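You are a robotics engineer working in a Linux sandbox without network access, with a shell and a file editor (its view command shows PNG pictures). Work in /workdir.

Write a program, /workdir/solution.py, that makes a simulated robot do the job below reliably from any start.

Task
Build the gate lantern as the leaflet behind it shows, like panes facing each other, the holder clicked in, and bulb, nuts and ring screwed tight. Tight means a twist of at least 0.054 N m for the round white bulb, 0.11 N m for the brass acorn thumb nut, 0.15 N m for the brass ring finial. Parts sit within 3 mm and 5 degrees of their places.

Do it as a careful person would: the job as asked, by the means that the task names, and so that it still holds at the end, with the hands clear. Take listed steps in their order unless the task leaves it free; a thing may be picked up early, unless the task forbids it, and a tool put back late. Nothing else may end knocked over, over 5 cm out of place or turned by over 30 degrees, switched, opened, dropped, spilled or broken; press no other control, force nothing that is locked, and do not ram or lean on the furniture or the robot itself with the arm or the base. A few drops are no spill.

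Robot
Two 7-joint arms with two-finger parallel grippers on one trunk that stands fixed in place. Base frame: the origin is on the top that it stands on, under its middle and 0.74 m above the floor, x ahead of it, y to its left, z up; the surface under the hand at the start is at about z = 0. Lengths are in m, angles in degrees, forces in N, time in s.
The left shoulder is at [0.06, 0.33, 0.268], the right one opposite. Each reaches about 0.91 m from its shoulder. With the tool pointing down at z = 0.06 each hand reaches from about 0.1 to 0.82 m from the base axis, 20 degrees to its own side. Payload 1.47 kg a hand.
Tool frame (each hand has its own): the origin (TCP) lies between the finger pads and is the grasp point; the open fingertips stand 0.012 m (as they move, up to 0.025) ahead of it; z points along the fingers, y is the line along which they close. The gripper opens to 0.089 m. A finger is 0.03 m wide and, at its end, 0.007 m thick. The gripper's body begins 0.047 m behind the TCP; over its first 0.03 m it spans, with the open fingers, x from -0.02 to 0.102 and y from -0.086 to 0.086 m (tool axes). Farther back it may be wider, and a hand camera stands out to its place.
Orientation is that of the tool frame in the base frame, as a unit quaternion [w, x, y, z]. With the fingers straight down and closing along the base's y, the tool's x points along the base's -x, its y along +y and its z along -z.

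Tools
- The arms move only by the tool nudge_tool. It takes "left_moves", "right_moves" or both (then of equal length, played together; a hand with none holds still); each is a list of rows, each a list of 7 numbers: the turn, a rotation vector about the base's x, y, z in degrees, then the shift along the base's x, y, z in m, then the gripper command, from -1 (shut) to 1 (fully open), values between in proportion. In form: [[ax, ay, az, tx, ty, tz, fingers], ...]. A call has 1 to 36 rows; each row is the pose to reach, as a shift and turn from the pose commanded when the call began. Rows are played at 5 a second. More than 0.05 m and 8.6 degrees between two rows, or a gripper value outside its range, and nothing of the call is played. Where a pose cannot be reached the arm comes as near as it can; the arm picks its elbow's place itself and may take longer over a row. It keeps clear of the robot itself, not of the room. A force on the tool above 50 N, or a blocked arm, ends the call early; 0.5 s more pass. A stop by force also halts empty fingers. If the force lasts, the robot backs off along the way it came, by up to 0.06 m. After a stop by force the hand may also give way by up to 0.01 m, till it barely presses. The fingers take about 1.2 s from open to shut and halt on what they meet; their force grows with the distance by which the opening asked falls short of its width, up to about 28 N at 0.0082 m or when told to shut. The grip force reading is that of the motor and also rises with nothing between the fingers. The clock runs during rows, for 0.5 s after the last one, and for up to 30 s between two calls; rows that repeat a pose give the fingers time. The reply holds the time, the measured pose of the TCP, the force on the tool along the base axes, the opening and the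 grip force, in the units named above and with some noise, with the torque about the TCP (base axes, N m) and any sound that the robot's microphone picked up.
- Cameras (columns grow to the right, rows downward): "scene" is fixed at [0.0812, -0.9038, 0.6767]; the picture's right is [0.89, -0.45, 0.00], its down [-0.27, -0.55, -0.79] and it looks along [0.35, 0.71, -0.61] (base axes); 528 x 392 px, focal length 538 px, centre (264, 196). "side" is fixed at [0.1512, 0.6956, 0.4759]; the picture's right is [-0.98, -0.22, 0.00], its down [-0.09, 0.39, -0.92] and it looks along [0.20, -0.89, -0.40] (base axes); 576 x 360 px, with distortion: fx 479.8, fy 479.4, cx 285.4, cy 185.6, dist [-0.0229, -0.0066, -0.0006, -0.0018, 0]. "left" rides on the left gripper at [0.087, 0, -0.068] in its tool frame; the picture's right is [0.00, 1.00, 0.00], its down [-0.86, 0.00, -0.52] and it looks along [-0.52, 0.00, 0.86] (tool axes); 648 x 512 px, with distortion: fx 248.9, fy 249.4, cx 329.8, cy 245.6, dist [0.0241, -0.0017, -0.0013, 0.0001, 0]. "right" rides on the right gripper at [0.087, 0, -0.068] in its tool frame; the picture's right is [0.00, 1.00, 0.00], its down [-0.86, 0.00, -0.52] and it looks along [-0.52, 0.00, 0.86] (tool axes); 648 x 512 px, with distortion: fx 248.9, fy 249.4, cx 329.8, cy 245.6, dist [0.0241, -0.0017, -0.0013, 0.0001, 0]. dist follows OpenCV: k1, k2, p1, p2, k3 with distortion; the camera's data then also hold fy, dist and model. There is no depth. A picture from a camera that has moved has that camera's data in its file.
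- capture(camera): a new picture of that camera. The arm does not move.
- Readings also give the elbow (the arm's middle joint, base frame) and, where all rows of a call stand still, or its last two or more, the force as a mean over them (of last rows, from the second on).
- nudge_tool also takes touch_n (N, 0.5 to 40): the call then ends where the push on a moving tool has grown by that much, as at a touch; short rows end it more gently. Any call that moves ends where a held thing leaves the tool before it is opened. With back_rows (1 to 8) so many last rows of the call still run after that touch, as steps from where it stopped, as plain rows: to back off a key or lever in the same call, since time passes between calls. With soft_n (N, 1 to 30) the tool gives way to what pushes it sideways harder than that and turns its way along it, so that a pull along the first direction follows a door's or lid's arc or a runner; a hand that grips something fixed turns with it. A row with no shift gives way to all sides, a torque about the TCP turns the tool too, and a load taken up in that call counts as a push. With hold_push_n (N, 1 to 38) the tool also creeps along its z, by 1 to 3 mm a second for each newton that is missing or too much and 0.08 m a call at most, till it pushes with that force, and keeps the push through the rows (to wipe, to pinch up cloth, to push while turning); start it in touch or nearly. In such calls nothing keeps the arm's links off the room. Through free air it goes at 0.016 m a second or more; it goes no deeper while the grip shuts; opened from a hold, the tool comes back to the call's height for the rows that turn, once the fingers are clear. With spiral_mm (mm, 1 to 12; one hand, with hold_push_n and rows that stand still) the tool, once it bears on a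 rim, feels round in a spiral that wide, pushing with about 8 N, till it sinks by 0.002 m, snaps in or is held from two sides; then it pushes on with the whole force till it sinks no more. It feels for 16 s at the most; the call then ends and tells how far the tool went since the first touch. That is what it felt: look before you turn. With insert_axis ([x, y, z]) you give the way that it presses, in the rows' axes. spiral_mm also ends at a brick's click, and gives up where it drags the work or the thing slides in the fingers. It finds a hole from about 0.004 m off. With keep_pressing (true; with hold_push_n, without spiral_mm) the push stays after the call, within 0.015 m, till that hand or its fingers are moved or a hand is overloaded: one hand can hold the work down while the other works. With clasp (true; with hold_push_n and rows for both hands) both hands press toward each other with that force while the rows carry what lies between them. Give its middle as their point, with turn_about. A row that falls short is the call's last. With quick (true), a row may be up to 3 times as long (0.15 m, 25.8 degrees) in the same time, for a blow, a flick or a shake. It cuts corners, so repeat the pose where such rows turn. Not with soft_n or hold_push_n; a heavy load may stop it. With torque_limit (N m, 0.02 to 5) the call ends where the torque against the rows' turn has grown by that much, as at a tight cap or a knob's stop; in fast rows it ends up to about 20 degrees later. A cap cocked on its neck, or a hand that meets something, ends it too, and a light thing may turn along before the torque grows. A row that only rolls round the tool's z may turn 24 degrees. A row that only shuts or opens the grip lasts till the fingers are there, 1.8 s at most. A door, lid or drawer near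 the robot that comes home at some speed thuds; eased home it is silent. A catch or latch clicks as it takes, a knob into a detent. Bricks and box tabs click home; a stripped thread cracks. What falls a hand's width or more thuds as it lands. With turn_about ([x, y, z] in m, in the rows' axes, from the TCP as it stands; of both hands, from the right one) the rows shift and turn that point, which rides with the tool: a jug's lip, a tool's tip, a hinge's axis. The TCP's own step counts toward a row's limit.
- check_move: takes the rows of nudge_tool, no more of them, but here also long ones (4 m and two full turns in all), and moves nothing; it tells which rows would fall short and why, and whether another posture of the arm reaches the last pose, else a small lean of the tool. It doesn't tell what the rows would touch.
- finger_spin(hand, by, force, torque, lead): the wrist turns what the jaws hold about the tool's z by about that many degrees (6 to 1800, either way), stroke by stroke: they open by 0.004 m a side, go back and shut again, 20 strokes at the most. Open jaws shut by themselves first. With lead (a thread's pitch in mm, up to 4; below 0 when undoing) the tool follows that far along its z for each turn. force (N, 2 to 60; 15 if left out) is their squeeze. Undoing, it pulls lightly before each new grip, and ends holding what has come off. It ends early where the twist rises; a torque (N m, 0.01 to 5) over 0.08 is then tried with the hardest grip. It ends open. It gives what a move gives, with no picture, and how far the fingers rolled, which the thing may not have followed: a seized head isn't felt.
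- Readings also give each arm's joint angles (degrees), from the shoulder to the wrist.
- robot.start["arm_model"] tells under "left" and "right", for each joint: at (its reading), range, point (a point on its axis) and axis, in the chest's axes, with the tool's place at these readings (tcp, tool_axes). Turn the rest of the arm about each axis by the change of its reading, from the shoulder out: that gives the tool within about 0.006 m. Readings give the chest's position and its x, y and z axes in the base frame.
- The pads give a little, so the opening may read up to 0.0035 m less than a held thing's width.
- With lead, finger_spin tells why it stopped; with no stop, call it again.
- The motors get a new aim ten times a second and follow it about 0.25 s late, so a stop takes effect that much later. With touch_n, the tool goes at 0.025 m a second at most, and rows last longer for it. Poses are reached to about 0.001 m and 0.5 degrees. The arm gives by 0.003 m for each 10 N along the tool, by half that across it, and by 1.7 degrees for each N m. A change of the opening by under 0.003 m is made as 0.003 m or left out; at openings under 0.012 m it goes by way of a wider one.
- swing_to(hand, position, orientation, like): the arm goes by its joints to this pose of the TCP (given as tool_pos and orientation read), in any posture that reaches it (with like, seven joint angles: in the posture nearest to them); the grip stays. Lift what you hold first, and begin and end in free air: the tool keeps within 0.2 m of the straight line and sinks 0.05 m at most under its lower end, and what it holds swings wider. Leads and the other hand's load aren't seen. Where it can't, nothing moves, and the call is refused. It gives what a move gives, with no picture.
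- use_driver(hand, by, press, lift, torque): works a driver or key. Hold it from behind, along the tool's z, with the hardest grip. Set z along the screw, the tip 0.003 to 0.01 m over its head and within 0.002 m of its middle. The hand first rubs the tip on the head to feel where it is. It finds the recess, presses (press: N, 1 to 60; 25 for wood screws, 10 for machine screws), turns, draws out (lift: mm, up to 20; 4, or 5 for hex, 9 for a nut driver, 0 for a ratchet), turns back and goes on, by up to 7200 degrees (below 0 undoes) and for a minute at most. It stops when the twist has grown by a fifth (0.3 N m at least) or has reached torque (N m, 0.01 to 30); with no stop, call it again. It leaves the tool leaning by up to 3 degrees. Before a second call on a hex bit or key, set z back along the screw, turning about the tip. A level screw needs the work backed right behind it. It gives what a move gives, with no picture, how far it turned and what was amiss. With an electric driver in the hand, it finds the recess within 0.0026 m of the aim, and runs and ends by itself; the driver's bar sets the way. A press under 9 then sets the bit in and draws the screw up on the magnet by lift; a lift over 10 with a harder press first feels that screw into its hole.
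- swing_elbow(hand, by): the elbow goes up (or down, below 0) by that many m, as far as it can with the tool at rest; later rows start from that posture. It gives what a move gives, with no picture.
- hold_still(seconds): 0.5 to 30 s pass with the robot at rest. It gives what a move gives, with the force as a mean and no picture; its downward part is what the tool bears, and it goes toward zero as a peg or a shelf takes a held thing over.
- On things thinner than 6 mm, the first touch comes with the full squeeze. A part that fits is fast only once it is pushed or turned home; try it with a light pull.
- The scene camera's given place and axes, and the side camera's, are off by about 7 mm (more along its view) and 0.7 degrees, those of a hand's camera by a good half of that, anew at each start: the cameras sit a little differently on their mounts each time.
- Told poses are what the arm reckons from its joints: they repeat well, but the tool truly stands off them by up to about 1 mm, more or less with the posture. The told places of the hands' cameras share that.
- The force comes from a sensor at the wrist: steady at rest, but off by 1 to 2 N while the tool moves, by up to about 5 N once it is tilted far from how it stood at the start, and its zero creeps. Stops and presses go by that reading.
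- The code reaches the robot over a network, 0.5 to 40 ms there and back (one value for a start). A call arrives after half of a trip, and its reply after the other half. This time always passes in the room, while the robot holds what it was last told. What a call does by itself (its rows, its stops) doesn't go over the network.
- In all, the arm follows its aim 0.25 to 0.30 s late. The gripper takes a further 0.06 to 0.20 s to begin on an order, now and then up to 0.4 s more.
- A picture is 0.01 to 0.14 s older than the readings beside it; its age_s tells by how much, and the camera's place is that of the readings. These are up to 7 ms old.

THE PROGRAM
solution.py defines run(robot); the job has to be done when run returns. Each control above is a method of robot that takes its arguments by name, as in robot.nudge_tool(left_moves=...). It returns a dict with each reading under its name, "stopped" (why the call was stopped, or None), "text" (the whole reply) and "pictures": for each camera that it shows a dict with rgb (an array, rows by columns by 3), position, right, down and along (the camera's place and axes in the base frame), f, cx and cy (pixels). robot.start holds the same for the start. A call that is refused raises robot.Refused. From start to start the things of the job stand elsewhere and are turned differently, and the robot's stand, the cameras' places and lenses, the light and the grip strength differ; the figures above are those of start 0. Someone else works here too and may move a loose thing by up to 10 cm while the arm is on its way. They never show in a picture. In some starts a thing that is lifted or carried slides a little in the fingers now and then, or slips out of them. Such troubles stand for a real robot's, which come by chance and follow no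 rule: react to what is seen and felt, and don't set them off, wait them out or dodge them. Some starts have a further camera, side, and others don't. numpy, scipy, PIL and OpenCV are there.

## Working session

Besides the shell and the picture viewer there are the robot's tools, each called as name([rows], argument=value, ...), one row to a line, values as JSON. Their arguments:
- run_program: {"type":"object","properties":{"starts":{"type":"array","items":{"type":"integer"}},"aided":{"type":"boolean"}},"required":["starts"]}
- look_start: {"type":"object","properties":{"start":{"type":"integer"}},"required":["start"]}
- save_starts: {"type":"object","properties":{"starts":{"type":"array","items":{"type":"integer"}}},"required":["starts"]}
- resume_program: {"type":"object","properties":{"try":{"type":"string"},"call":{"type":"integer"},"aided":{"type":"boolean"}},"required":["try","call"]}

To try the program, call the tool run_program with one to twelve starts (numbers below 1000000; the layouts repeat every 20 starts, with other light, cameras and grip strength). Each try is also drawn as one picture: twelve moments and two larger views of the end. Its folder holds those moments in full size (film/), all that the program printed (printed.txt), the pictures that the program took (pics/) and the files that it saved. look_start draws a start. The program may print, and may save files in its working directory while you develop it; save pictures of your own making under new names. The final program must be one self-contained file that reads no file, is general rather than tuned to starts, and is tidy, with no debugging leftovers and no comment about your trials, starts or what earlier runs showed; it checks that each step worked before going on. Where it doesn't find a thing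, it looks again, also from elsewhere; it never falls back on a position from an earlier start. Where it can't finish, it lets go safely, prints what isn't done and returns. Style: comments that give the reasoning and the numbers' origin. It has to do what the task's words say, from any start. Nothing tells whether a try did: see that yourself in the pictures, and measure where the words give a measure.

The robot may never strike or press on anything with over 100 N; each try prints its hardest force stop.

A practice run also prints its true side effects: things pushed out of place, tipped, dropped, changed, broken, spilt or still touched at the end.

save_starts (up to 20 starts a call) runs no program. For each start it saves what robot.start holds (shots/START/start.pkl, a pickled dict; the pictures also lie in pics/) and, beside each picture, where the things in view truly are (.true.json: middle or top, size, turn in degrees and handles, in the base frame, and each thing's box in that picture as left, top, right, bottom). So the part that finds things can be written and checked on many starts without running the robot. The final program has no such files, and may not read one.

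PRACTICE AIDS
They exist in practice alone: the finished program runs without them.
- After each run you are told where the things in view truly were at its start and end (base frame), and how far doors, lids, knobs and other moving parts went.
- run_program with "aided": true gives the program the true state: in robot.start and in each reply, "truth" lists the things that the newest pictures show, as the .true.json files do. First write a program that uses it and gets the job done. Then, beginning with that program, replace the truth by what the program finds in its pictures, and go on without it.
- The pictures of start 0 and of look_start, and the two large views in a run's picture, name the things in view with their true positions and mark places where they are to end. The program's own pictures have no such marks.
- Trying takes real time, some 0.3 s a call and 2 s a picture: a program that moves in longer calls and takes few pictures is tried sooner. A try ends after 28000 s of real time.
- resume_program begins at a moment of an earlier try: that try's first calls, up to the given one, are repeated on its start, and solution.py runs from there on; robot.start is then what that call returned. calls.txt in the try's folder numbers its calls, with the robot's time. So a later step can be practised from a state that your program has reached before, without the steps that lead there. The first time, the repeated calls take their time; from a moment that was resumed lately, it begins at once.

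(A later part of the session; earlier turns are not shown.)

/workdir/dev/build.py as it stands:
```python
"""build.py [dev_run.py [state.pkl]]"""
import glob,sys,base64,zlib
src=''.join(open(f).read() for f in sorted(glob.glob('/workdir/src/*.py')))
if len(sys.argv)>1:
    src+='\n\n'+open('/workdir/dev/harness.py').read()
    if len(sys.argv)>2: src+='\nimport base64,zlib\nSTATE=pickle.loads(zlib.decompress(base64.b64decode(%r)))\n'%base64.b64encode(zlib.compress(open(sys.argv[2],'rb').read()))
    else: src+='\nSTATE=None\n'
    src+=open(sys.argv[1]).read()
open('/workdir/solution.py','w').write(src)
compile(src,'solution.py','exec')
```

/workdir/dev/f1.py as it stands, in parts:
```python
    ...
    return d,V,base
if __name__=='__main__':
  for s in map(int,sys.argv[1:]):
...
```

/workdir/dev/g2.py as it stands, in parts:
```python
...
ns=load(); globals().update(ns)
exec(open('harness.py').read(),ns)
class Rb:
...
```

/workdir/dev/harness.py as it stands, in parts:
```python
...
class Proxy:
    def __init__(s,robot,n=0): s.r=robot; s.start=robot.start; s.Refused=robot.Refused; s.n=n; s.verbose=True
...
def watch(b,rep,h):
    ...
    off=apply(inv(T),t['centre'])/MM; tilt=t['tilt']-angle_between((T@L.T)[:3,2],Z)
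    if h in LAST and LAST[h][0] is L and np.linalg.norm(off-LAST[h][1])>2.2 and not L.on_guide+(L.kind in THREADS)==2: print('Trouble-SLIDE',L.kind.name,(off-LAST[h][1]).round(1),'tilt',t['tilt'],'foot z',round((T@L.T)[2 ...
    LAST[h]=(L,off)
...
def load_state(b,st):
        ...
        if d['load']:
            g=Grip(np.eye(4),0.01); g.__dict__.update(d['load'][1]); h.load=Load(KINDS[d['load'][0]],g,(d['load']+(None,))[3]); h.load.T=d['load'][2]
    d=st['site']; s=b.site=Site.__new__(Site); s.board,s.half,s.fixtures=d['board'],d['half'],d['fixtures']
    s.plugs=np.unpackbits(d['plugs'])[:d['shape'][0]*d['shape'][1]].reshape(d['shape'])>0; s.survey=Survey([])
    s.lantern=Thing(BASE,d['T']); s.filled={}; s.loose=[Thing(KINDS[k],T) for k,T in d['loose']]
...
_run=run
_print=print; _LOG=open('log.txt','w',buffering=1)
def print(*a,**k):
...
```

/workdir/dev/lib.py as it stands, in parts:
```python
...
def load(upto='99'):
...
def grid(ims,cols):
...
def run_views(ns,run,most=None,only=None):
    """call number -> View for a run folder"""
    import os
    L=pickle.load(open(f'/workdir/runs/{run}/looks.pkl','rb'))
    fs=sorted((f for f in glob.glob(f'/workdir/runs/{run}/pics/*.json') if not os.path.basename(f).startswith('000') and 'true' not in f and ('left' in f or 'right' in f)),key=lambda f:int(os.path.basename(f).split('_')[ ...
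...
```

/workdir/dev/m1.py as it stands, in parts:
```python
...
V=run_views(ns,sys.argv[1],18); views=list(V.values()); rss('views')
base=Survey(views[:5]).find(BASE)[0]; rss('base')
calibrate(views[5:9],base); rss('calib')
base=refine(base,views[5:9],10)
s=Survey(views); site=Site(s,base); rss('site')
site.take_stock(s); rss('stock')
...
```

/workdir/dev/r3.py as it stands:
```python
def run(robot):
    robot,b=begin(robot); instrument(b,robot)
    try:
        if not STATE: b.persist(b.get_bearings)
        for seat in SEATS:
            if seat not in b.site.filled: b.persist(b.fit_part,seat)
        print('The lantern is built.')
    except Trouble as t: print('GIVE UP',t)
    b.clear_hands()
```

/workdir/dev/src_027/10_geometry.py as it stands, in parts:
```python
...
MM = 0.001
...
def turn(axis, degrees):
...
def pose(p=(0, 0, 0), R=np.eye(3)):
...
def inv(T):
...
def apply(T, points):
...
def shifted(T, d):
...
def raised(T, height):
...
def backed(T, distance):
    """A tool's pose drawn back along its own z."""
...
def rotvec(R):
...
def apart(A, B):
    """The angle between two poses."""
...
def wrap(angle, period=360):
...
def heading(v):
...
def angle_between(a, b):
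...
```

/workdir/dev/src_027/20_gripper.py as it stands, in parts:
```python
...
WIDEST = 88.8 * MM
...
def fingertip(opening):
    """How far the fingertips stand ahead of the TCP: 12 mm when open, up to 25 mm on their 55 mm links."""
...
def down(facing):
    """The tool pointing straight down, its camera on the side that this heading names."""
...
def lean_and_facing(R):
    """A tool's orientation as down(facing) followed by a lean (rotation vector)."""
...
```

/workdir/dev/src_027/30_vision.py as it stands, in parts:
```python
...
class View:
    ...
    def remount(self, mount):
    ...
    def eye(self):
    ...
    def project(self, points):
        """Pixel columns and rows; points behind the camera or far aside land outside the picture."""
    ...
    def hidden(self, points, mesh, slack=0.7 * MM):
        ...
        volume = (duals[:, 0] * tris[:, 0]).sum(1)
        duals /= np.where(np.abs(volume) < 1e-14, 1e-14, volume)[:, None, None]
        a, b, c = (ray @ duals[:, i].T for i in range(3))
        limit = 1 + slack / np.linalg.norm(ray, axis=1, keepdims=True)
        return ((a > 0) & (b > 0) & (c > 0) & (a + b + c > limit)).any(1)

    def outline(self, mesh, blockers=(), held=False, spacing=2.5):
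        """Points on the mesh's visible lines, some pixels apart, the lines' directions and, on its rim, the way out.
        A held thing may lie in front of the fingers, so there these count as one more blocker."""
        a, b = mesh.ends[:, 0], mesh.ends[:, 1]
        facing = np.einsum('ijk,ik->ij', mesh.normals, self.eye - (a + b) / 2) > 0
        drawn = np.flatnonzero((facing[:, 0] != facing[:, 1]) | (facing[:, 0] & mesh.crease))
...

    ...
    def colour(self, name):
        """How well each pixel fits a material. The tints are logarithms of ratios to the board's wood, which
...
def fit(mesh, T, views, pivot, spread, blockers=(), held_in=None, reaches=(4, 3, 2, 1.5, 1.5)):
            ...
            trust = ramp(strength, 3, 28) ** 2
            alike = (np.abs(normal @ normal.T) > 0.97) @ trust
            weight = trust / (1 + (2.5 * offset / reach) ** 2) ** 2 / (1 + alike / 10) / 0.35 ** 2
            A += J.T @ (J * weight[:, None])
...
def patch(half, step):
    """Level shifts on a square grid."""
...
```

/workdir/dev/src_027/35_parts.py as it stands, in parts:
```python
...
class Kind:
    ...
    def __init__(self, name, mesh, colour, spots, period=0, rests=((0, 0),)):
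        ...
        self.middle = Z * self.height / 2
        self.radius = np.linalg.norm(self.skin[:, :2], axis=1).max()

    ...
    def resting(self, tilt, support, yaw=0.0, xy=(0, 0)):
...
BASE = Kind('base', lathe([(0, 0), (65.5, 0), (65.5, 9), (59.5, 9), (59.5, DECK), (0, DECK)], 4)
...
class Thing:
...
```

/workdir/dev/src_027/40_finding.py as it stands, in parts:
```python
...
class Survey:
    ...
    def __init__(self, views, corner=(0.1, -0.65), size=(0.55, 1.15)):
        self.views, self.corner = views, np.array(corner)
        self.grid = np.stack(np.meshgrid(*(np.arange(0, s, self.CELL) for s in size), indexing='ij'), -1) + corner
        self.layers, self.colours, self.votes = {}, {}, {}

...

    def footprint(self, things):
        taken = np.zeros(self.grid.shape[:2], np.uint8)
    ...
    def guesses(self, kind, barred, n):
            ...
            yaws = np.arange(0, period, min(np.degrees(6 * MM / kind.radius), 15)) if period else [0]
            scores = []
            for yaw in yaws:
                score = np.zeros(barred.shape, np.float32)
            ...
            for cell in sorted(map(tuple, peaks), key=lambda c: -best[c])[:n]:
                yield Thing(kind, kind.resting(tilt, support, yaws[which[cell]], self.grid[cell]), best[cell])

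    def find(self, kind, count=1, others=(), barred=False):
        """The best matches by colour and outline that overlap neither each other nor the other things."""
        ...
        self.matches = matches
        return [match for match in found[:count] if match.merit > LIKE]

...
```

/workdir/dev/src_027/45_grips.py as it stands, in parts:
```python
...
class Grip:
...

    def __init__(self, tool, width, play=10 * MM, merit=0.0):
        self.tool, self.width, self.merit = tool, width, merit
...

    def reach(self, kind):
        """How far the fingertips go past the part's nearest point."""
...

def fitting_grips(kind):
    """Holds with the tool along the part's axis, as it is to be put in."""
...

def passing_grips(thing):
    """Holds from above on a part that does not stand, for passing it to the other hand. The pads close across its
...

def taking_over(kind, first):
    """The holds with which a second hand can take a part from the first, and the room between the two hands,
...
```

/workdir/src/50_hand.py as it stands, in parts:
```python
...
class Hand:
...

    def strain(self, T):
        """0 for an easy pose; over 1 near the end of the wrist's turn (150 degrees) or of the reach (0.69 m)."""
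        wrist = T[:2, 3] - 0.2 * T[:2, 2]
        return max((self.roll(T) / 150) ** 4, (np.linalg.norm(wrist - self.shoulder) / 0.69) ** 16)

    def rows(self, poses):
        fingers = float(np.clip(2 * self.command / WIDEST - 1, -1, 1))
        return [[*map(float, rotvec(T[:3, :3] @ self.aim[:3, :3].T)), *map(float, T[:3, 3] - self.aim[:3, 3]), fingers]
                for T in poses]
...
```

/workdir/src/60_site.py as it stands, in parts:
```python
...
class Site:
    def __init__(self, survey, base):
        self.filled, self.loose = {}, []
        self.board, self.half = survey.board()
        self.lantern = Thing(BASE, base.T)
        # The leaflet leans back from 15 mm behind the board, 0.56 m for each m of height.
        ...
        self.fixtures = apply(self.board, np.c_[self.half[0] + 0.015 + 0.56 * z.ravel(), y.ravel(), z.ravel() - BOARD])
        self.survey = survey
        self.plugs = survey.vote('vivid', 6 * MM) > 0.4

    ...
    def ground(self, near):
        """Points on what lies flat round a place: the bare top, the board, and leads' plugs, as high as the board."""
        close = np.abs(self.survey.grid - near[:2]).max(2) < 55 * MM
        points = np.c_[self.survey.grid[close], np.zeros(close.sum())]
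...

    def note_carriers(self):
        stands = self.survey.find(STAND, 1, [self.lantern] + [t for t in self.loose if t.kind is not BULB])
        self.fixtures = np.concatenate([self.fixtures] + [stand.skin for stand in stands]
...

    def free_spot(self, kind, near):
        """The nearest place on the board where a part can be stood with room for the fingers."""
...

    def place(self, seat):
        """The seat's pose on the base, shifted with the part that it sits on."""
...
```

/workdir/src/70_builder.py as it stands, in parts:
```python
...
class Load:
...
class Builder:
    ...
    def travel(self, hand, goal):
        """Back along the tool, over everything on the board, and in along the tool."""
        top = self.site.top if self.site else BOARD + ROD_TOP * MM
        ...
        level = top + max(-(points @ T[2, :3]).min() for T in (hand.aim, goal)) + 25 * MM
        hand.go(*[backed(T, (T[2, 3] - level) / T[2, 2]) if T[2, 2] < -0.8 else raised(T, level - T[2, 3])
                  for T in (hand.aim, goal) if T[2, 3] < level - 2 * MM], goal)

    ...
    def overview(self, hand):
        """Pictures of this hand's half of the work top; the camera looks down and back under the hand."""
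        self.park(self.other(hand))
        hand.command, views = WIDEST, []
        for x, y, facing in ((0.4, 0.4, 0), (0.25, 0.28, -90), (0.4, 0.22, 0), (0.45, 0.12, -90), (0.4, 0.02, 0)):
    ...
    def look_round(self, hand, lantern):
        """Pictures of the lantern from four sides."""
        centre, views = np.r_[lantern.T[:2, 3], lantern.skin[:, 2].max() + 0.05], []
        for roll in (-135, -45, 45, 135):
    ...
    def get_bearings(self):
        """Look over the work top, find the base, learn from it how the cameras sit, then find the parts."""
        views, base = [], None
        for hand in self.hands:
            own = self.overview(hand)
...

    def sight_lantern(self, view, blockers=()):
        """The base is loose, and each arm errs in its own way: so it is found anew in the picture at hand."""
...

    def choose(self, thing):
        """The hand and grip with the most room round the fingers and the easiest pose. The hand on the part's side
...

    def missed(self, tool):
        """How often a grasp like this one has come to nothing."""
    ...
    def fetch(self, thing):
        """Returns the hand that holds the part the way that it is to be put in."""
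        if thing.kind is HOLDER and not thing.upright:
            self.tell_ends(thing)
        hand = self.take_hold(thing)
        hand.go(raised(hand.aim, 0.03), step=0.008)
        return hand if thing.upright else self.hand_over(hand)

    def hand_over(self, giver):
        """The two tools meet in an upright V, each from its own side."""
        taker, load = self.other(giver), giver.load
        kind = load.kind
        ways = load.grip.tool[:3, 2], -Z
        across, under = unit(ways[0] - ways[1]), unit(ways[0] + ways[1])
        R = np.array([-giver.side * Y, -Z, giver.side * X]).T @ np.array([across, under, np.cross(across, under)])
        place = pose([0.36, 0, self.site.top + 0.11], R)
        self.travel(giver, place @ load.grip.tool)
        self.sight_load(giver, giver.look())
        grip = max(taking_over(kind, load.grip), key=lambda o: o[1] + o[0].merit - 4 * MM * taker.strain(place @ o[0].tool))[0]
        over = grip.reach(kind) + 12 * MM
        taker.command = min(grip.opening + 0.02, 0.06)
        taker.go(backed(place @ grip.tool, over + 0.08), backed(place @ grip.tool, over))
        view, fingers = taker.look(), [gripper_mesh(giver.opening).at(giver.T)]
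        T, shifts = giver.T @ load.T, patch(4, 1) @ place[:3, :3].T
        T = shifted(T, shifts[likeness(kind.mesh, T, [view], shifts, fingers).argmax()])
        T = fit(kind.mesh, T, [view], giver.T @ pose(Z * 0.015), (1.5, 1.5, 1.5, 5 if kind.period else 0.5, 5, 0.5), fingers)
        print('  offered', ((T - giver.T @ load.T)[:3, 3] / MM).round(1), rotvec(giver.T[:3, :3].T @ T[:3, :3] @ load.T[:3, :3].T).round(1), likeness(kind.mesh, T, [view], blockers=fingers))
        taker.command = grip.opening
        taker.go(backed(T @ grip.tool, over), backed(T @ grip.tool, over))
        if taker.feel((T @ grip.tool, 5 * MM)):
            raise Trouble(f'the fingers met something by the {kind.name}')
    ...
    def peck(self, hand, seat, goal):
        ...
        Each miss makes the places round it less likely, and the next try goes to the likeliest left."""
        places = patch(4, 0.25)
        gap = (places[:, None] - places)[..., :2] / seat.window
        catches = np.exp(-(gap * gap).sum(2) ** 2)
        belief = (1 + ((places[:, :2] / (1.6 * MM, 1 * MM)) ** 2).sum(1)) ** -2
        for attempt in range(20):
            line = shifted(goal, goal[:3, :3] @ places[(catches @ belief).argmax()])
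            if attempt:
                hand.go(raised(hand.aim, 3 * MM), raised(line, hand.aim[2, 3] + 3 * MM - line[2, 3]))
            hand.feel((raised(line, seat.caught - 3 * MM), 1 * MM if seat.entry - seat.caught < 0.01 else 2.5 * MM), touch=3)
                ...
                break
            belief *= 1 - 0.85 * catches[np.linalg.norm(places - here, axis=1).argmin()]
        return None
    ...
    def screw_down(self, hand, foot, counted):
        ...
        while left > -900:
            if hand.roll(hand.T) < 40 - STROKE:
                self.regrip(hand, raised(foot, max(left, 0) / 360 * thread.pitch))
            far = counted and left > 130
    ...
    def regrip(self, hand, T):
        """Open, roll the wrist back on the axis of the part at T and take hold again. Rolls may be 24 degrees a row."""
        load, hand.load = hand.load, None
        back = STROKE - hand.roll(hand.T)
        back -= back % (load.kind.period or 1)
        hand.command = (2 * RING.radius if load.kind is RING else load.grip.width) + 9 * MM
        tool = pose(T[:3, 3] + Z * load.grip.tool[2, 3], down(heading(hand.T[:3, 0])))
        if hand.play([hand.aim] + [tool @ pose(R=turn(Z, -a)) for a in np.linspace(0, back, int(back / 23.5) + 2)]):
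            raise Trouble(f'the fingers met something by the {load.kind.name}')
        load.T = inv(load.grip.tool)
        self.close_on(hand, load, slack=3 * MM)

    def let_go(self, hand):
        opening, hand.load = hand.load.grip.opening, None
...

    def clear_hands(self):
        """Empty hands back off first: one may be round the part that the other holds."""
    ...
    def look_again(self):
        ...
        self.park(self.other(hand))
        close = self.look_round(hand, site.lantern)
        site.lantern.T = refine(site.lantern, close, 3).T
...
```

```bash
cd /workdir; cat > dev/ed.py <<'EOF'
def sub(f,a,b,n=1):
    f='/workdir/src/'+F[f]; s=open(f).read(); assert s.count(a)>=1,(f,a); open(f,'w').write(s.replace(a,b) if n==0 else s.replace(a,b,n))
def between(f,a,b,new):
    f='/workdir/src/'+F[f]; s=open(f).read(); i=s.index(a); j=s.index(b,i) if b else len(s); open(f,'w').write(s[:i]+new+s[j:])
import os
F={int(n[:2]):n for n in os.listdir('/workdir/src')}
EOF
cd dev; python - <<'EOF'
from ed import *
between(30,"        a, b, c = (ray @ duals","    def outline(","""        limit = 1 + slack / np.linalg.norm(ray, axis=1, keepdims=True)
        behind = np.zeros(len(ray), bool)
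        for k in range(0, len(ray), 64):
            a, b, c = (ray[k:k + 64] @ duals[i] for i in range(3))
            behind[k:k + 64] = ((a > 0) & (b > 0) & (c > 0) & (a + b + c > limit[k:k + 64])).any(1)
        return behind

""")
sub(30,"""        duals /= np.where(np.abs(volume) < 1e-14, 1e-14, volume)[:, None, None]
""","""        duals = (duals / np.where(np.abs(volume) < 1e-14, 1e-14, volume)[:, None, None]).transpose(1, 2, 0).copy()
""")
sub(30,"""            alike = (np.abs(normal @ normal.T) > 0.97) @ trust
""","""            degree = np.degrees(np.arctan2(*normal.T)).round().astype(int) % 180
            alike = ndimage.convolve1d(np.bincount(degree, trust, 180), np.ones(29), mode='wrap')[degree]
""")
between(40,"        self.layers, self.colours, self.votes","    def footprint(","""        self.votes, self.colour, self.masks = {}, None, []

    def vote(self, colour, z):
        z = 3 * round(z / MM / 3)
        if (colour, z) not in self.votes:
            if colour != self.colour:
                self.colour = colour
                self.masks = [(np.dstack([view.colour(colour), view.free]) * 255 * view.free[..., None]).astype(np.uint8)
                              for view in self.views]
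            coarse = np.dstack([self.grid[::4, ::4], np.full(self.grid[::4, ::4].shape[:2], z * MM)])
            both = 0
            for view, mask in zip(self.views, self.masks):
                # Where the view shows each place, and its say there: near views count most.
                say = np.exp(-(np.linalg.norm(coarse - view.eye, axis=2) / 0.25) ** 2) / 255
                uv, say = (cv2.warpAffine(a.astype(np.float32), 4 * np.eye(2, 3), self.grid.shape[1::-1])
                           for a in (view.project(coarse), say))
                both = both + cv2.remap(mask, uv, None, cv2.INTER_LINEAR) * say[..., None]
            self.votes[colour, z] = both[..., 0] / (both[..., 1] + 0.03)
        return self.votes[colour, z]

""")
between(40,"            scores = []\n            for yaw in yaws:","            peaks =","""            best, which = np.zeros((2, *barred.shape), np.float32)
            for yaw in yaws:
                score = sum(np.roll(self.vote(kind.colour, spot[2]) * ~barred, -(spot[:2] / self.CELL).round().astype(int), (0, 1))
                            for spot in apply(kind.resting(tilt, support, yaw), kind.spots)) * ~barred / len(kind.spots)
                which[score > best], best = yaw, np.maximum(best, score)
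""")
sub(40,"yaws[which[cell]]","which[cell]")
sub(60,"""        self.survey = survey
""","""        self.grid = survey.grid
""")
sub(60,"self.survey.grid","self.grid",0)
sub(60,"def note_carriers(self):\n        stands = self.survey.find","def note_carriers(self, survey):\n        stands = survey.find")
between(70,"        places = patch(4, 0.25)\n","        for attempt in range(20)","""        places = patch(4, 0.25)
        belief = (1 + ((places[:, :2] / (1.6 * MM, 1 * MM)) ** 2).sum(1)) ** -2

        def catches(place):
            \"\"\"The chance that a try at this place goes in, for each place where the guide may be.\"\"\"
            return np.exp(-(((places - place)[:, :2] / seat.window) ** 2).sum(1) ** 2)

""")
sub(70,"places[(catches @ belief).argmax()]","max(places, key=lambda place: catches(place) @ belief)")
sub(70,"catches[np.linalg.norm(places - here, axis=1).argmin()]","catches(here)")
between(70,"        views, base = [], None\n","    def sight_lantern(","""        views = {hand: self.overview(hand) for hand in self.hands}
        for hand, own in views.items():
            hand.wood = wood_colour(own)
            for view in own:
                view.wood = hand.wood
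        # Till the cameras' mounts are known, outlines fit less well.
        base = next(iter(Survey(sum(views.values(), [])).find(BASE, least=LIKE / 2)), None)
        if not base:
            raise Trouble('the base is not in sight')
        for hand, own in reversed(views.items()):
            own += self.look_round(hand, base)
            hand.mount, error = calibrate(own[-4:], base)
            print(hand.name, 'mount', (hand.mount[:3, 3] / MM).round(2), rotvec(hand.mount[:3, :3]).round(2), error, base.merit)
            for view in own:
                view.remount(hand.mount)
            base = refine(base, own[-4:], 10)
            if base.merit < LIKE:
                raise Trouble('the pictures of the base disagree')
        survey = Survey(sum(views.values(), []))
        self.site = Site(survey, pose(base.T[:3, 3], turn(Z, wrap(heading(base.T[:3, 0]), 90))))
        self.site.take_stock(survey)
        self.site.note_carriers(survey)

""")
sub(70,"""        centre, views = np.r_""","""        self.park(self.other(hand))
        centre, views = np.r_""")
sub(70,"""        self.park(self.other(hand))
        close = self.look_round""","""        close = self.look_round""")
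sub(60,"def __init__(self, survey, base):","def __init__(self, survey, base_pose):")
sub(60,"Thing(BASE, base.T)","Thing(BASE, base_pose)")
sub(40,"def find(self, kind, count=1, others=(), barred=False):","def find(self, kind, count=1, others=(), barred=False, least=LIKE):")
sub(40,"if match.merit > LIKE]","if match.merit > least]")
s=open('harness.py').read().replace("s.survey=Survey([])","s.grid=Survey([]).grid"); open('harness.py','w').write(s)
s=open('m1.py').read().replace("Survey(views[:5]).find(BASE)","Survey(views[:5]+views[9:14]).find(BASE)").replace("Site(s,base)","Site(s,base.T)"); open('m1.py','w').write(s)
EOF
python m1.py 029_start31; cat > m2.py <<'EOF'
from lib import *
ns=load(); globals().update(ns)
for s in (21,22,23,24,25,27,28,29,31,32,37,39):
    views=list(run_views(ns,f'029_start{s}',18).values()); views=views[:5]+views[9:14]
    for v in views: v.remount(np.eye(4))
    sv=Survey(views); b=sv.find(BASE,least=0); print(s,[((m.T[:2,3]*1000).round().tolist(),round(float(m.merit),2)) for m in sorted(sv.matches,key=lambda m:-m.merit)[:3]])
EOF
python m2.py
```

```text
import 42 MB 0.2 s
load 114 MB 1.2 s
views 199 MB 1.5 s
base 250 MB 5.8 s
calib 253 MB 7.2 s
site 261 MB 7.9 s
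  stock [('top ', 0.73), ('roof', 0.61), ('post', 0.7), ('post', 0.7), ('post', 0.69), ('post', 0.65), ('rain', 0.76), ('ambe', 0.76), ('ambe', 0.74), ('bulb', 0.66), ('opal', 0.77), ('opal', 0.57), ('lamp', 0.73), ('refl', 0.54), ('ring', 0.5), ('nut', 0.75), ('nut', 0.72), ('nut', 0.71), ('nut', 0.69)]
stock 312 MB 28.8 s
carriers 319 MB 29.4 s
top f [ 344.4 -220.4   28. ]; roof [ 470.9 -220.    12. ]; post [324.  154.5  12. ]; post [393.9 154.6  12. ]; post [464.1 154.9  12. ]; post [254.1 154.   12. ]; rain  [ 341.8 -346.8   22. ]; amber [253.9 243.5  12. ]; amber [393.7 244.3  12. ]; bulb [455.1  33.6  17.4]; opal  [463.5 245.   12. ]; opal  [323.5 244.1  12. ]; lamp  [268.8  35.1  24.5]; refle [479.  -86.8  12. ]; ring  [ 428.7 -444.1   14.9]; nut [ 265.1 -352.4   12. ]; nut [ 245.3 -181.3   12. ]; nut [ 246.1 -291.9   12. ]; nut [ 244.7 -236.6   12. ]; 21 [([304.0, -58.0], 0.46), ([295.0, -58.0], 0.38), ([303.0, -62.0], 0.35)]
22 [([296.0, -155.0], 0.56), ([320.0, -155.0], 0.19), ([320.0, -156.0], 0.19)]
23 [([351.0, -155.0], 0.65), ([331.0, -155.0], 0.22), ([375.0, -156.0], 0.2)]
24 [([349.0, -53.0], 0.65), ([377.0, -53.0], 0.19), ([349.0, -29.0], 0.18)]
25 [([303.0, -108.0], 0.64), ([281.0, -108.0], 0.27), ([327.0, -100.0], 0.19)]
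27 [([351.0, 50.0], 0.58), ([330.0, 47.0], 0.27), ([351.0, 67.0], 0.26)]
28 [([300.0, 45.0], 0.66), ([305.0, 31.0], 0.35), ([281.0, 45.0], 0.29)]
29 [([349.0, -54.0], 0.6), ([337.0, -52.0], 0.3), ([350.0, -71.0], 0.26)]
31 [([350.0, -57.0], 0.67), ([351.0, -71.0], 0.28), ([329.0, -57.0], 0.27)]
32 [([299.0, -103.0], 0.6), ([326.0, -104.0], 0.19), ([309.0, -82.0], 0.17)]
37 [([299.0, -152.0], 0.52), ([320.0, -151.0], 0.2), ([298.0, -173.0], 0.2)]
39 [([352.0, -56.0], 0.6), ([351.0, -71.0], 0.3), ([330.0, -57.0], 0.23)]
```

```bash
cd /workdir/dev; python - <<'EOF'
import pickle,numpy as np
s=pickle.load(open('/workdir/shots/0/start.pkl','rb'))
m=s['arm_model']['right']
for k,v in m.items(): print(k,np.round(v,3).tolist())
EOF
grep -h "out of reach" ../runs/029_start28/log.txt ../runs/029_start31/log.txt ../runs/027_*/printed.txt | sed 's/F=.*j=/j=/; s/ hand out of reach, approached as far as the arm can//; s/(1 is at the shoulder)//' | cut -c1-240 | head -20; grep -h -B3 "did not get round" ../runs/029_start28/log.txt | grep grip
```

```text
at [59.36, -42.69, -23.02, 126.88, -15.42, 93.23, -139.02]
range [[-175.0, 175.0], [-116.0, 118.0], [-175.0, 175.0], [-3.0, 181.0], [-175.0, 175.0], [-95.0, 178.0], [-175.0, 175.0]]
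point [[0.06, -0.33, 0.0], [0.06, -0.33, 0.0], [-0.041, -0.501, 0.215], [-0.006, -0.481, 0.248], [0.262, -0.274, 0.343], [0.262, -0.274, 0.343], [0.32, -0.224, 0.246]]
axis [[0.0, 0.0, 1.0], [-0.86, 0.51, 0.0], [-0.346, -0.583, 0.735], [-0.645, 0.716, 0.265], [0.752, 0.656, 0.058], [-0.657, 0.754, -0.0], [0.002, 0.001, -1.0]]
   [338] t=791.3 nudge r 3  p=[197.6, -246.0, 67.1] j=[78, -116, -78, 181, -77, 116, 50] ez=0.15 right: row 1 (row 1: joint 2, 4 at its end ; short by 0.005 m and 0.0 degrees)
   [374] t=868.1 nudge r 3  p=[197.8, -244.2, 66.7] j=[79, -116, -78, 181, -77, 115, 35] ez=0.15 right: row 1 (row 1: joint 2, 4 at its end ; short by 0.005 m and 0.0 degrees)
   [452] t=1069.3 nudge r 3  p=[197.0, -244.8, 66.9] j=[79, -115, -77, 181, -77, 116, 66] ez=0.15 right: row 1 (row 1: joint 2, 4 at its end ; short by 0.004 m and 0.0 degrees)
   [453] t=1070.7 nudge r 5 {'touch_n': 4.0} p=[198.6, -243.5, 57.8] j=[79, -116, -82, 181, -81, 116, 65] ez=0.15 right: row 3 (row 3: joint 2, 4 at its end ; short by 0.006 m and 0.0 degrees)
   [489] t=1147.3 nudge r 3  p=[197.5, -245.5, 66.4] j=[79, -116, -78, 181, -77, 116, 20] ez=0.15 right: row 1 (row 1: joint 2, 4 at its end ; short by 0.003 m and 0.0 degrees)
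   [490] t=1148.7 nudge r 5 {'touch_n': 4.0} p=[198.8, -243.9, 57.7] j=[78, -116, -82, 181, -81, 116, 19] ez=0.15 right: row 3 (row 3: joint 2, 4 at its end ; short by 0.006 m and 0.0 degrees)
   [526] t=1226.5 nudge r 3  p=[198.1, -244.8, 66.5] j=[79, -116, -78, 181, -77, 115, 80] ez=0.15 right: row 1 (row 1: joint 2, 4 at its end ; short by 0.005 m and 0.0 degrees)
   [562] t=1303.8 nudge r 3  p=[197.5, -245.9, 65.9] j=[78, -116, -78, 181, -77, 116, 5] ez=0.15 right: row 1 (row 1: joint 2, 4 at its end ; short by 0.004 m and 0.0 degrees)
   [563] t=1305.2 nudge r 5 {'touch_n': 4.0} p=[199.1, -244.6, 57.4] j=[78, -116, -82, 181, -81, 116, 4] ez=0.15 right: row 3 (row 3: joint 2, 4 at its end ; short by 0.006 m and 0.0 degrees)
   [599] t=1382.5 nudge r 3  p=[198.2, -244.9, 66.1] j=[79, -116, -78, 181, -78, 115, 95] ez=0.15 right: row 1 (row 1: joint 2, 4 at its end ; short by 0.005 m and 0.0 degrees)
   [600] t=1383.8 nudge r 5 {'touch_n': 4.0} p=[200.1, -243.3, 57.7] j=[78, -116, -82, 181, -81, 116, 94] ez=0.15 right: row 3 (row 3: joint 2, 4 at its end ; short by 0.006 m and 0.0 degrees)
   [636] t=1461.4 nudge r 3  p=[197.0, -245.5, 66.6] j=[79, -116, -78, 181, -77, 116, -10] ez=0.15 right: row 1 (row 1: joint 2, 4 at its end ; short by 0.003 m and 0.0 degrees)
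   [637] t=1462.7 nudge r 5 {'touch_n': 4.0} p=[199.0, -244.1, 57.0] j=[78, -116, -83, 181, -82, 116, -11] ez=0.15 right: row 3 (row 3: joint 2, 4 at its end ; short by 0.006 m and 0.0 degrees)
   [673] t=1540.9 nudge r 3  p=[198.6, -244.6, 67.1] j=[79, -116, -78, 181, -77, 115, 110] ez=0.15 right: row 1 (row 1: joint 2, 4 at its end ; short by 0.006 m and 0.0 degrees)
   [273] t=520.4 nudge r 5 {'touch_n': 4.0} p=[229.9, -221.5, 58.3] j=[19, -42, 24, 181, 24, 40, -12] ez=0.52 right: row 2 (row 2: the arm would meet the robot's body; short by 0.004 m and 0.0 degrees)
  grip right 6.0 2.5 -17 12 [ 0.   0.  27.5] [ 0. -0. -1.] [0.97 0.26 0.  ]
  grip right 6.0 2.5 28 12 [ 0.   0.  27.5] [-0.  0. -1.] [0.5  0.87 0.  ]
  grip right 6.0 2.5 43 12 [ 0.   0.  27.5] [-0. -0. -1.] [0.26 0.97 0.  ]
  grip right 6.0 2.5 -47 12 [ 0.   0.  27.5] [-0. -0. -1.] [ 0.97 -0.26  0.  ]
  grip right 6.0 2.5 58 12 [ 0.   0.  27.5] [-0. -0. -1.] [0. 1. 0.]Traceback (most recent call last):
  File "<stdin>", line 4, in <module>
    return _wrapfunc(a, 'round', decimals=decimals, out=out)
    return _wrapit(obj, method, *args, **kwds)
    result = getattr(arr, method)(*args, **kwds)
numpy._core._exceptions._UFuncOutputCastingError: Cannot cast ufunc 'multiply' output from dtype('float64') to dtype('bool') with casting rule 'same_kind'
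```

```bash
cd /workdir/dev; python - <<'EOF'
from ed import *
between(45,"    def __init__(self, tool, width, play","    def reach(","""    def __init__(self, tool, width, play=10 * MM, merit=0.0, makeshift=False):
        self.tool, self.width, self.merit, self.makeshift = tool, width, merit, makeshift
        self.opening = min(max(width + play, 14 * MM), WIDEST)      # under 12 mm the fingers go by way of wider
        self.straight = self

""")
between(45,"def fitting_grips(","def passing_grips(","""def fitting_grips(kind, leans=(0,)):
    \"\"\"Holds with the tool along the part's axis, as it is to be put in. At the ends of the arm's reach the tool
    leans about the pads' line; their lower corners then stay as high as before, and come nearer to the part.\"\"\"
    tip, width, facings, aside = HOLDS[kind]
    for facing, side, play in itertools.product(facings, {aside, -aside}, (12, 7)):
        for lean in leans:
            along = np.sign(lean) * min(abs(lean) / 3, 7)
            T = pose(down(facing)[:, 1] * side * MM + Z * tip * MM, down(facing) @ turn(Y, lean))
            T = raised(T @ pose(X * along * MM), (15 - abs(along)) * np.sin(np.radians(abs(lean))) * MM)
            grip = Grip(backed(T, fingertip(width * MM)), width * MM, play * MM, (0.3 * (play - 12) - 0.1 * abs(lean)) * MM)
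            grip.straight = straight = straight if lean else grip
            yield grip


""")
s=open('../src/45_grips.py').read()
s=s.replace("def taking_over(",'''def makeshift_grips(thing):
    """Holds from above that serve only to move a part to where it can be taken properly. The pads close round its
    bulk, best where it is narrowest, and reach 6 mm past its widest line if the ground allows."""
    skin, bulk = thing.skin, apply(thing.T, thing.kind.bulk)
    for facing, along in itertools.product(range(0, 360, 10), (0, -8, 8)):
        T = pose(bulk, down(facing)) @ pose(X * along * MM)
        x, y, z = apply(inv(T), skin).T
        y, z = y[np.abs(x) < 14 * MM], z[np.abs(x) < 14 * MM]
        if len(y) and np.ptp(y) < WIDEST - 6 * MM:
            widest = max(z[side > side.max() - 0.5 * MM].min() for side in (y, -y))
            depth = min(widest + 6 * MM, z.min() + 45 * MM, bulk[2] - skin[:, 2].min() - 1 * MM)
            tool = inv(thing.T) @ T @ pose([0, (y.min() + y.max()) / 2, depth - fingertip(np.ptp(y))])
            for play in (12, 6):
                yield Grip(tool, np.ptp(y), play * MM, (0.3 * play - 0.2 * abs(along)) * MM - 0.5 * np.ptp(y), makeshift=True)


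def taking_over(''')
open('../src/45_grips.py','w').write(s)
sub(35,"        self.radius =","        self.bulk = self.skin.mean(0)       # near the centre of mass\n        self.radius =")
between(50,"    def strain(","    def rows(","""    def strain(self, T):
        \"\"\"0 for an easy pose; over 1 near the end of the wrist's turn (150 degrees) or of the reach: the wrist gets
        0.69 m from the shoulder, and, with the elbow folded, within 0.15 m of it only at a height of 0.3 m.\"\"\"
        wrist = T[:3, 3] - 0.215 * T[:3, 2]
        out = np.linalg.norm(wrist[:2] - self.shoulder)
        return max((self.roll(T) / 150) ** 4, (out / 0.69) ** 16, (0.21 / (out + 0.62 * (wrist[2] - 0.215))) ** 12)

""")
sub(70,"""        hand.go(*[backed(T, (T[2, 3] - level) / T[2, 2]) if T[2, 2] < -0.8 else raised(T, level - T[2, 3])
""","""        along_tool = [T[2, 2] < -0.8 and not hand.load for T in (hand.aim, goal)]
        hand.go(*[backed(T, (T[2, 3] - level) / T[2, 2]) if along else raised(T, level - T[2, 3])
""")
sub(70,"for T in (hand.aim, goal) if T[2, 3] < level","for T, along in zip((hand.aim, goal), along_tool) if T[2, 3] < level")
sub(70,'"""Back along the tool, over everything on the board, and in along the tool."""','"""Up, over everything on the board, and down. Empty fingers leave and come along their own length."""')
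between(70,"    def choose(","    def missed(","""    def options(self, thing, grips):
        \"\"\"Hands and grips, first those with the most room round the fingers and the easiest pose. The hand on the
        part's side of the lantern has the first choice, and a hand that is already in place keeps to its plan.\"\"\"
        around, ground = self.site.obstacles(thing.middle, but=thing), self.site.ground(thing.middle)
        own = self.hands[int(thing.middle[1] > self.site.lantern.T[1, 3])]
        options = []
        for grip in grips:
            tool = thing.T @ grip.tool
            below = min(clearance(tool, grip, ground), 3 * MM)
            room = below and min(clearance(tool, grip, around), ROOMY)
            for hand in self.hands:
                if min(below, room) > 0.4 * MM and hand.strain(tool) < 1:
                    ready = np.linalg.norm(hand.p - tool[:3, 3]) < 0.1 and apart(hand.T, tool) < 6
                    ease = 3 * (hand is own) + 1.5 * ready - 4 * hand.strain(tool) - 3 * self.missed(tool)
                    options.append((room + 1.5 * below + grip.merit + ease * MM, hand, grip))
                    grip.note = round(room / MM, 1), round(below / MM, 1), round(hand.strain(tool), 2)
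        return [option[1:] for option in sorted(options, key=lambda option: -option[0])]

    def choose(self, thing):
        kind = thing.kind
        if thing.upright:
            proper = iter(self.options(thing, fitting_grips(kind, (0, -8, 8, -16, 16, -24, 24))))
        else:
            proper = (option for option in self.options(thing, passing_grips(thing)) if any(taking_over(kind, option[1])))
        option = next(proper, None) or next(iter(self.options(thing, makeshift_grips(thing))), None)
        if not option:
            raise Trouble(f'there is no way to take hold of the {kind.name}')
        hand, grip = option
        print('  grip', hand.name, *grip.note, 'makeshift' * grip.makeshift, round(hand.roll(thing.T @ grip.tool)), round((grip.opening - grip.width) / MM), (grip.tool[:3, 3] / MM).round(1), (thing.T @ grip.tool)[:3, 2].round(2), grip.tool[:3, 0].round(2))
        return option

""")
between(70,"        if thing.kind is HOLDER and not thing.upright:","    def hand_over(","""        if thing.kind is HOLDER and not thing.upright:
            self.tell_ends(thing)
        for _ in range(3):
            hand = self.take_hold(thing)
            hand.go(raised(hand.aim, 0.03), step=0.008)
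            if not hand.load.grip.makeshift:
                return hand if thing.upright else self.hand_over(hand)
            thing = self.set_down(hand, self.open_place(hand, thing.T))
        raise Trouble(f'the {thing.kind.name} cannot be taken the right way')

    def open_place(self, hand, T):
        \"\"\"A pose for the part in hand like T, but on a free spot of the board in easy reach.\"\"\"
        thing = Thing(hand.load.kind, T)
        lowest = np.r_[thing.middle[:2], thing.skin[:, 2].min()]
        size = np.linalg.norm((thing.skin - lowest)[:, :2], axis=1).max()
        spots = self.site.free_spots(size, lowest)
        return next(place for place in (shifted(T, spot - lowest) for spot in spots)
                    if hand.strain(place @ inv(hand.load.T)) < 0.9 and hand.strain(pose(place[:3, 3], down(0))) < 0.3)

    def set_down(self, hand, T):
        goal, thing = T @ inv(hand.load.T), Thing(hand.load.kind, T)
        self.travel(hand, raised(goal, 0.035))
        hand.feel((raised(goal, 12 * MM), 5 * MM), (raised(goal, -8 * MM), 1.5 * MM), touch=3)
        self.let_go(hand)
        self.site.loose.append(thing)
        return thing

""")
between(70,"        load = hand.load\n        home = load.home","    def clear_hands(","""        \"\"\"Where it came from; but what stood on a peg, or came from the other hand, is stood on the board.\"\"\"
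        load, home = hand.load, hand.load.home
        hand.go(raised(hand.aim, 0.02), step=0.005)
        if home is None or load.kind in (POST, DISC) and Thing(load.kind, home).upright:
            home = self.open_place(hand, pose(hand.p, turn(Z, heading((down(0) @ load.T[:3, :3])[:, 0]))) if home is None else home)
        self.set_down(hand, home)

""")
between(60,"    def free_spot(","    def place(","""    def free_spots(self, size, near):
        \"\"\"Places on the board for a thing of this radius, first near ones with room for the fingers.
        The gripper's body is wider, and needs 30 mm more from what is tall.\"\"\"
        places = apply(self.board, patch(400, 10))
        places = places[self.beyond_board(places).max(1) < -size - 5 * MM]
        points = np.concatenate([self.fixtures, self.lantern.skin] + [t.skin for t in self.loose])
        low, tall = (cKDTree(p[:, :2]).query(places[:, :2])[0] for p in (points, points[points[:, 2] > 0.06]))
        room = np.minimum(np.minimum(low, tall - 0.03), size + 0.035)
        return places[np.argsort(0.05 * np.linalg.norm(places - near, axis=1) - room)]

""")
between(70,"        load, hand.load = hand.load, None\n        back","        self.close_on(hand, load, slack=3","""        load, hand.load = hand.load, None
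        load.grip = grip = load.grip.straight
        load.T = inv(grip.tool)
        tool = pose(T[:3, 3] + Z * grip.tool[2, 3], down(lean_and_facing(hand.T[:3, :3])[1]))
        back = STROKE - hand.roll(tool)
        back -= back % (load.kind.period or 1)
        hand.command = (2 * RING.radius if load.kind is RING else grip.width) + 9 * MM
        rolls = [tool @ pose(R=turn(Z, -a)) for a in np.linspace(0, back, int(back / 23.5) + 2)]
        if hand.play([hand.aim] + hand.line(hand.aim, tool) + rolls[1:]):
            raise Trouble(f'the fingers met something by the {load.kind.name}')
""")
sub(70,"""            if hand.roll(hand.T) < 40 - STROKE:
""","""            if hand.roll(hand.T) < 40 - STROKE or angle_between(hand.T[:3, 2], -Z) > 2.5:
""")
s=open('harness.py').read().replace("g.__dict__.update(d['load'][1]);","g.__dict__.update(d['load'][1]); g.straight=g;").replace("np.linalg.norm(off-LAST[h][1])>2.2","(abs(off-LAST[h][1])>(4.5,4.5,2)).any()"); open('harness.py','w').write(s)
EOF
cat > g3.py <<'EOF'
from lib import *
import sys,time
ns=load(); exec(open('harness.py').read().replace("open('log.txt','w',buffering=1)","sys.stdout"),ns); globals().update(ns)
class R:
    start=pickle.load(open('/workdir/shots/0/start.pkl','rb')); Refused=KeyError
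def builder(f):
    b=Builder(R); load_state(b,pickle.load(open(f,'rb'))); return b
if __name__=='__main__':
  for g in fitting_grips(NUT,(0,24,-24)):
    P=apply(g.tool,[[15*MM,0,fingertip(g.width)],[-15*MM,0,fingertip(g.width)]]); print((P/MM).round(1).tolist(),g.straight is g)
    if g.tool[2,0]<0 and g.straight is not g: break
  for f,kinds in (('029_start27/state_2_*',[BULB,POST,AMBER,NUT]),('029_start37/state_0_38*',[NUT,POST,AMBER,DISC,ROOF]),('029_start28/state_0_38*',[NUT,POST,AMBER])):
    b=builder(sorted(glob.glob('/workdir/runs/'+f))[0]); print(f)
    for t in b.site.loose:
        if t.kind in kinds:
            t0=time.time(); sys.stdout.write(f'{t.kind.name[:5]} {(t.middle*1000).round()} '); h,g=b.choose(t)
            if g.makeshift:
                h.load=Load(t.kind,g,t.T); b.site.loose.remove(t); print(b.open_place(h,t.T)[:3,3],time.time()-t0)
EOF
python g3.py
```

```text
[[15.0, 0.0, 2.5], [-15.0, 0.0, 2.5]] True
[[20.1, 0.0, 14.7], [-7.3, 0.0, 2.5]] False
[[7.3, 0.0, 2.5], [-20.1, 0.0, 14.7]] False
029_start27/state_2_*
post [325. 254.  60.]   grip left 6.0 3.0 0.0  16 12 [ 0.  0. 97.] [-0.  0. -1.] [1. 0. 0.]
post [395. 254.  60.]   grip left 6.0 3.0 0.0  12 12 [ 0.  0. 97.] [-0.  0. -1.] [1. 0. 0.]
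post [465. 254.  60.]   grip left 6.0 3.0 0.0  10 12 [ 0.  0. 97.] [-0.  0. -1.] [1. 0. 0.]
post [255. 254.  60.]   grip left 6.0 3.0 0.04  22 12 [ 0.  0. 97.] [-0. -0. -1.] [1. 0. 0.]
amber [255. 344.  56.]   grip left 6.0 3.0 0.11  86 12 [ 0.   0.  92.5] [ 0. -0. -1.] [1. 0. 0.]
amber [395. 344.  56.]   grip left 6.0 3.0 0.12  88 12 [ 0.   0.  92.5] [ 0. -0. -1.] [1. 0. 0.]
bulb [439. 154.  28.]   grip left 3.3 3.0 0.03 makeshift -64 12 [-22.7  -3.2  51.8] [ 0.  0. -1.] [0.28 0.36 0.89]
[0.49257962 0.07701463 0.017301  ] 0.8904242515563965
nut [244. -81.  21.]   grip right 6.0 2.5 0.17  -24 12 [ 0.   0.  27.5] [ 0. -0. -1.] [0.87 0.5  0.  ]
nut [ 240. -229.   21.]   grip right 6.0 2.5 0.37  16 12 [ 0.6  0.6 29.3] [-0.1  -0.1  -0.99] [ 0.7   0.7  -0.14]
nut [ 245. -190.   21.]   grip right 6.0 2.5 0.88  38 12 [ 0.   0.  27.5] [-0.  0. -1.] [0.26 0.97 0.  ]
nut [ 245. -136.   21.]   grip right 6.0 2.5 0.54  14 12 [ 0.   0.  27.5] [ 0.  0. -1.] [0.5  0.87 0.  ]
029_start37/state_0_38*
roof [ 420. -320.   46.]   grip right 6.0 3.0 0.0  -16 12 [ 0.   0.  63.8] [ 0.  0. -1.] [-0.26 -0.97  0.  ]
post [275.  53.  60.]   grip left 6.0 3.0 0.0  -40 12 [ 0.  0. 97.] [ 0. -0. -1.] [-0. -1.  0.]
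post [205.  52.  60.]   grip left 6.0 3.0 0.0  -29 12 [ 0.  0. 97.] [-0. -0. -1.] [-0. -1.  0.]
post [345.  54.  60.]   grip left 6.0 3.0 0.01  41 12 [ 0.  0. 97.] [ 0.  0. -1.] [1. 0. 0.]
post [414.  54.  60.]   grip left 6.0 3.0 0.0  37 12 [ 0.  0. 97.] [-0. -0. -1.] [1. 0. 0.]
rain  [ 291. -446.   27.]   grip right 6.0 3.0 0.02  27 12 [ 0.   0.  24.4] [ 0. -0. -1.] [1. 0. 0.]
amber [345. 143.  56.]   grip left 6.0 3.0 0.02  -56 12 [ 0.   0.  92.5] [-0. -0. -1.] [-1.  0.  0.]
amber [205. 142.  56.]   grip left 6.0 3.0 0.01  -38 12 [ 0.   0.  92.5] [-0. -0. -1.] [-1.  0.  0.]
nut [ 196. -391.   21.]   grip right 6.0 2.7 0.12  24 12 [ 3.8  0.  31.4] [-0.41 -0.   -0.91] [ 0.91  0.   -0.41]
nut [ 207. -443.   21.]   grip right 6.0 2.5 0.2  -7 12 [ 0.6 -0.6 29.3] [-0.1   0.1  -0.99] [ 0.7  -0.7  -0.14]
nut [ 195. -281.   21.]   grip right 6.0 2.5 0.4  -20 12 [ 3.8  0.  31.4] [-0.41  0.   -0.91] [ 0.91  0.   -0.41]
nut [ 195. -336.   21.]   grip right 6.0 2.6 0.18  2 12 [ 3.8  0.  31.4] [-0.41 -0.   -0.91] [ 0.91  0.   -0.41]
029_start28/state_0_38*
post [275. 254.  59.]   grip left 6.0 3.0 0.02  20 12 [ 0.  0. 97.] [-0. -0. -1.] [1. 0. 0.]
post [345. 254.  59.]   grip left 6.0 3.0 0.0  15 12 [ 0.  0. 97.] [-0. -0. -1.] [1. 0. 0.]
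post [205. 254.  60.]   grip left 6.0 3.0 0.08  27 12 [ 0.8  0.  98.8] [-0.14  0.   -0.99] [ 0.99  0.   -0.14]
post [415. 254.  59.]   grip left 6.0 3.0 0.0  11 12 [ 0.  0. 97.] [-0.  0. -1.] [-0. -1.  0.]
amber [344. 344.  56.]   grip left 6.0 3.0 0.11  87 12 [ 0.   0.  92.5] [-0.  0. -1.] [1. 0. 0.]
amber [205. 343.  56.]   grip left 6.0 3.0 0.46  -96 12 [ 1.6 -0.  95.7] [ 0.   -0.28 -0.96] [-0.96  0.    0.28]
nut [ 196. -136.   21.]   grip right 6.0 2.5 0.06  -55 12 [ 0.   0.  27.5] [ 0. -0. -1.] [1. 0. 0.]
nut [ 189. -208.   21.]   grip right 6.0 2.7 0.16  46 12 [ 0.   1.8 30.7] [-0.   -0.28 -0.96] [ 0.    0.96 -0.28]
nut [195. -80.  21.]   grip right 6.0 2.5 0.01  43 12 [ 0.   0.  27.5] [ 0. -0. -1.] [-0.26  0.97  0.  ]
nut [ 196. -246.   21.]   grip right 6.0 2.5 0.43  13 12 [ 1.2  1.2 30.7] [-0.19 -0.19 -0.96] [ 0.68  0.68 -0.28]
```

```bash
cd /workdir; python dev/build.py dev/r3.py; (while sleep 20; do free -m | awk '/Mem/{print strftime("%T"),$3}'; done > /tmp/mem.log 2>&1 &) 
```

```text
(no output)
```

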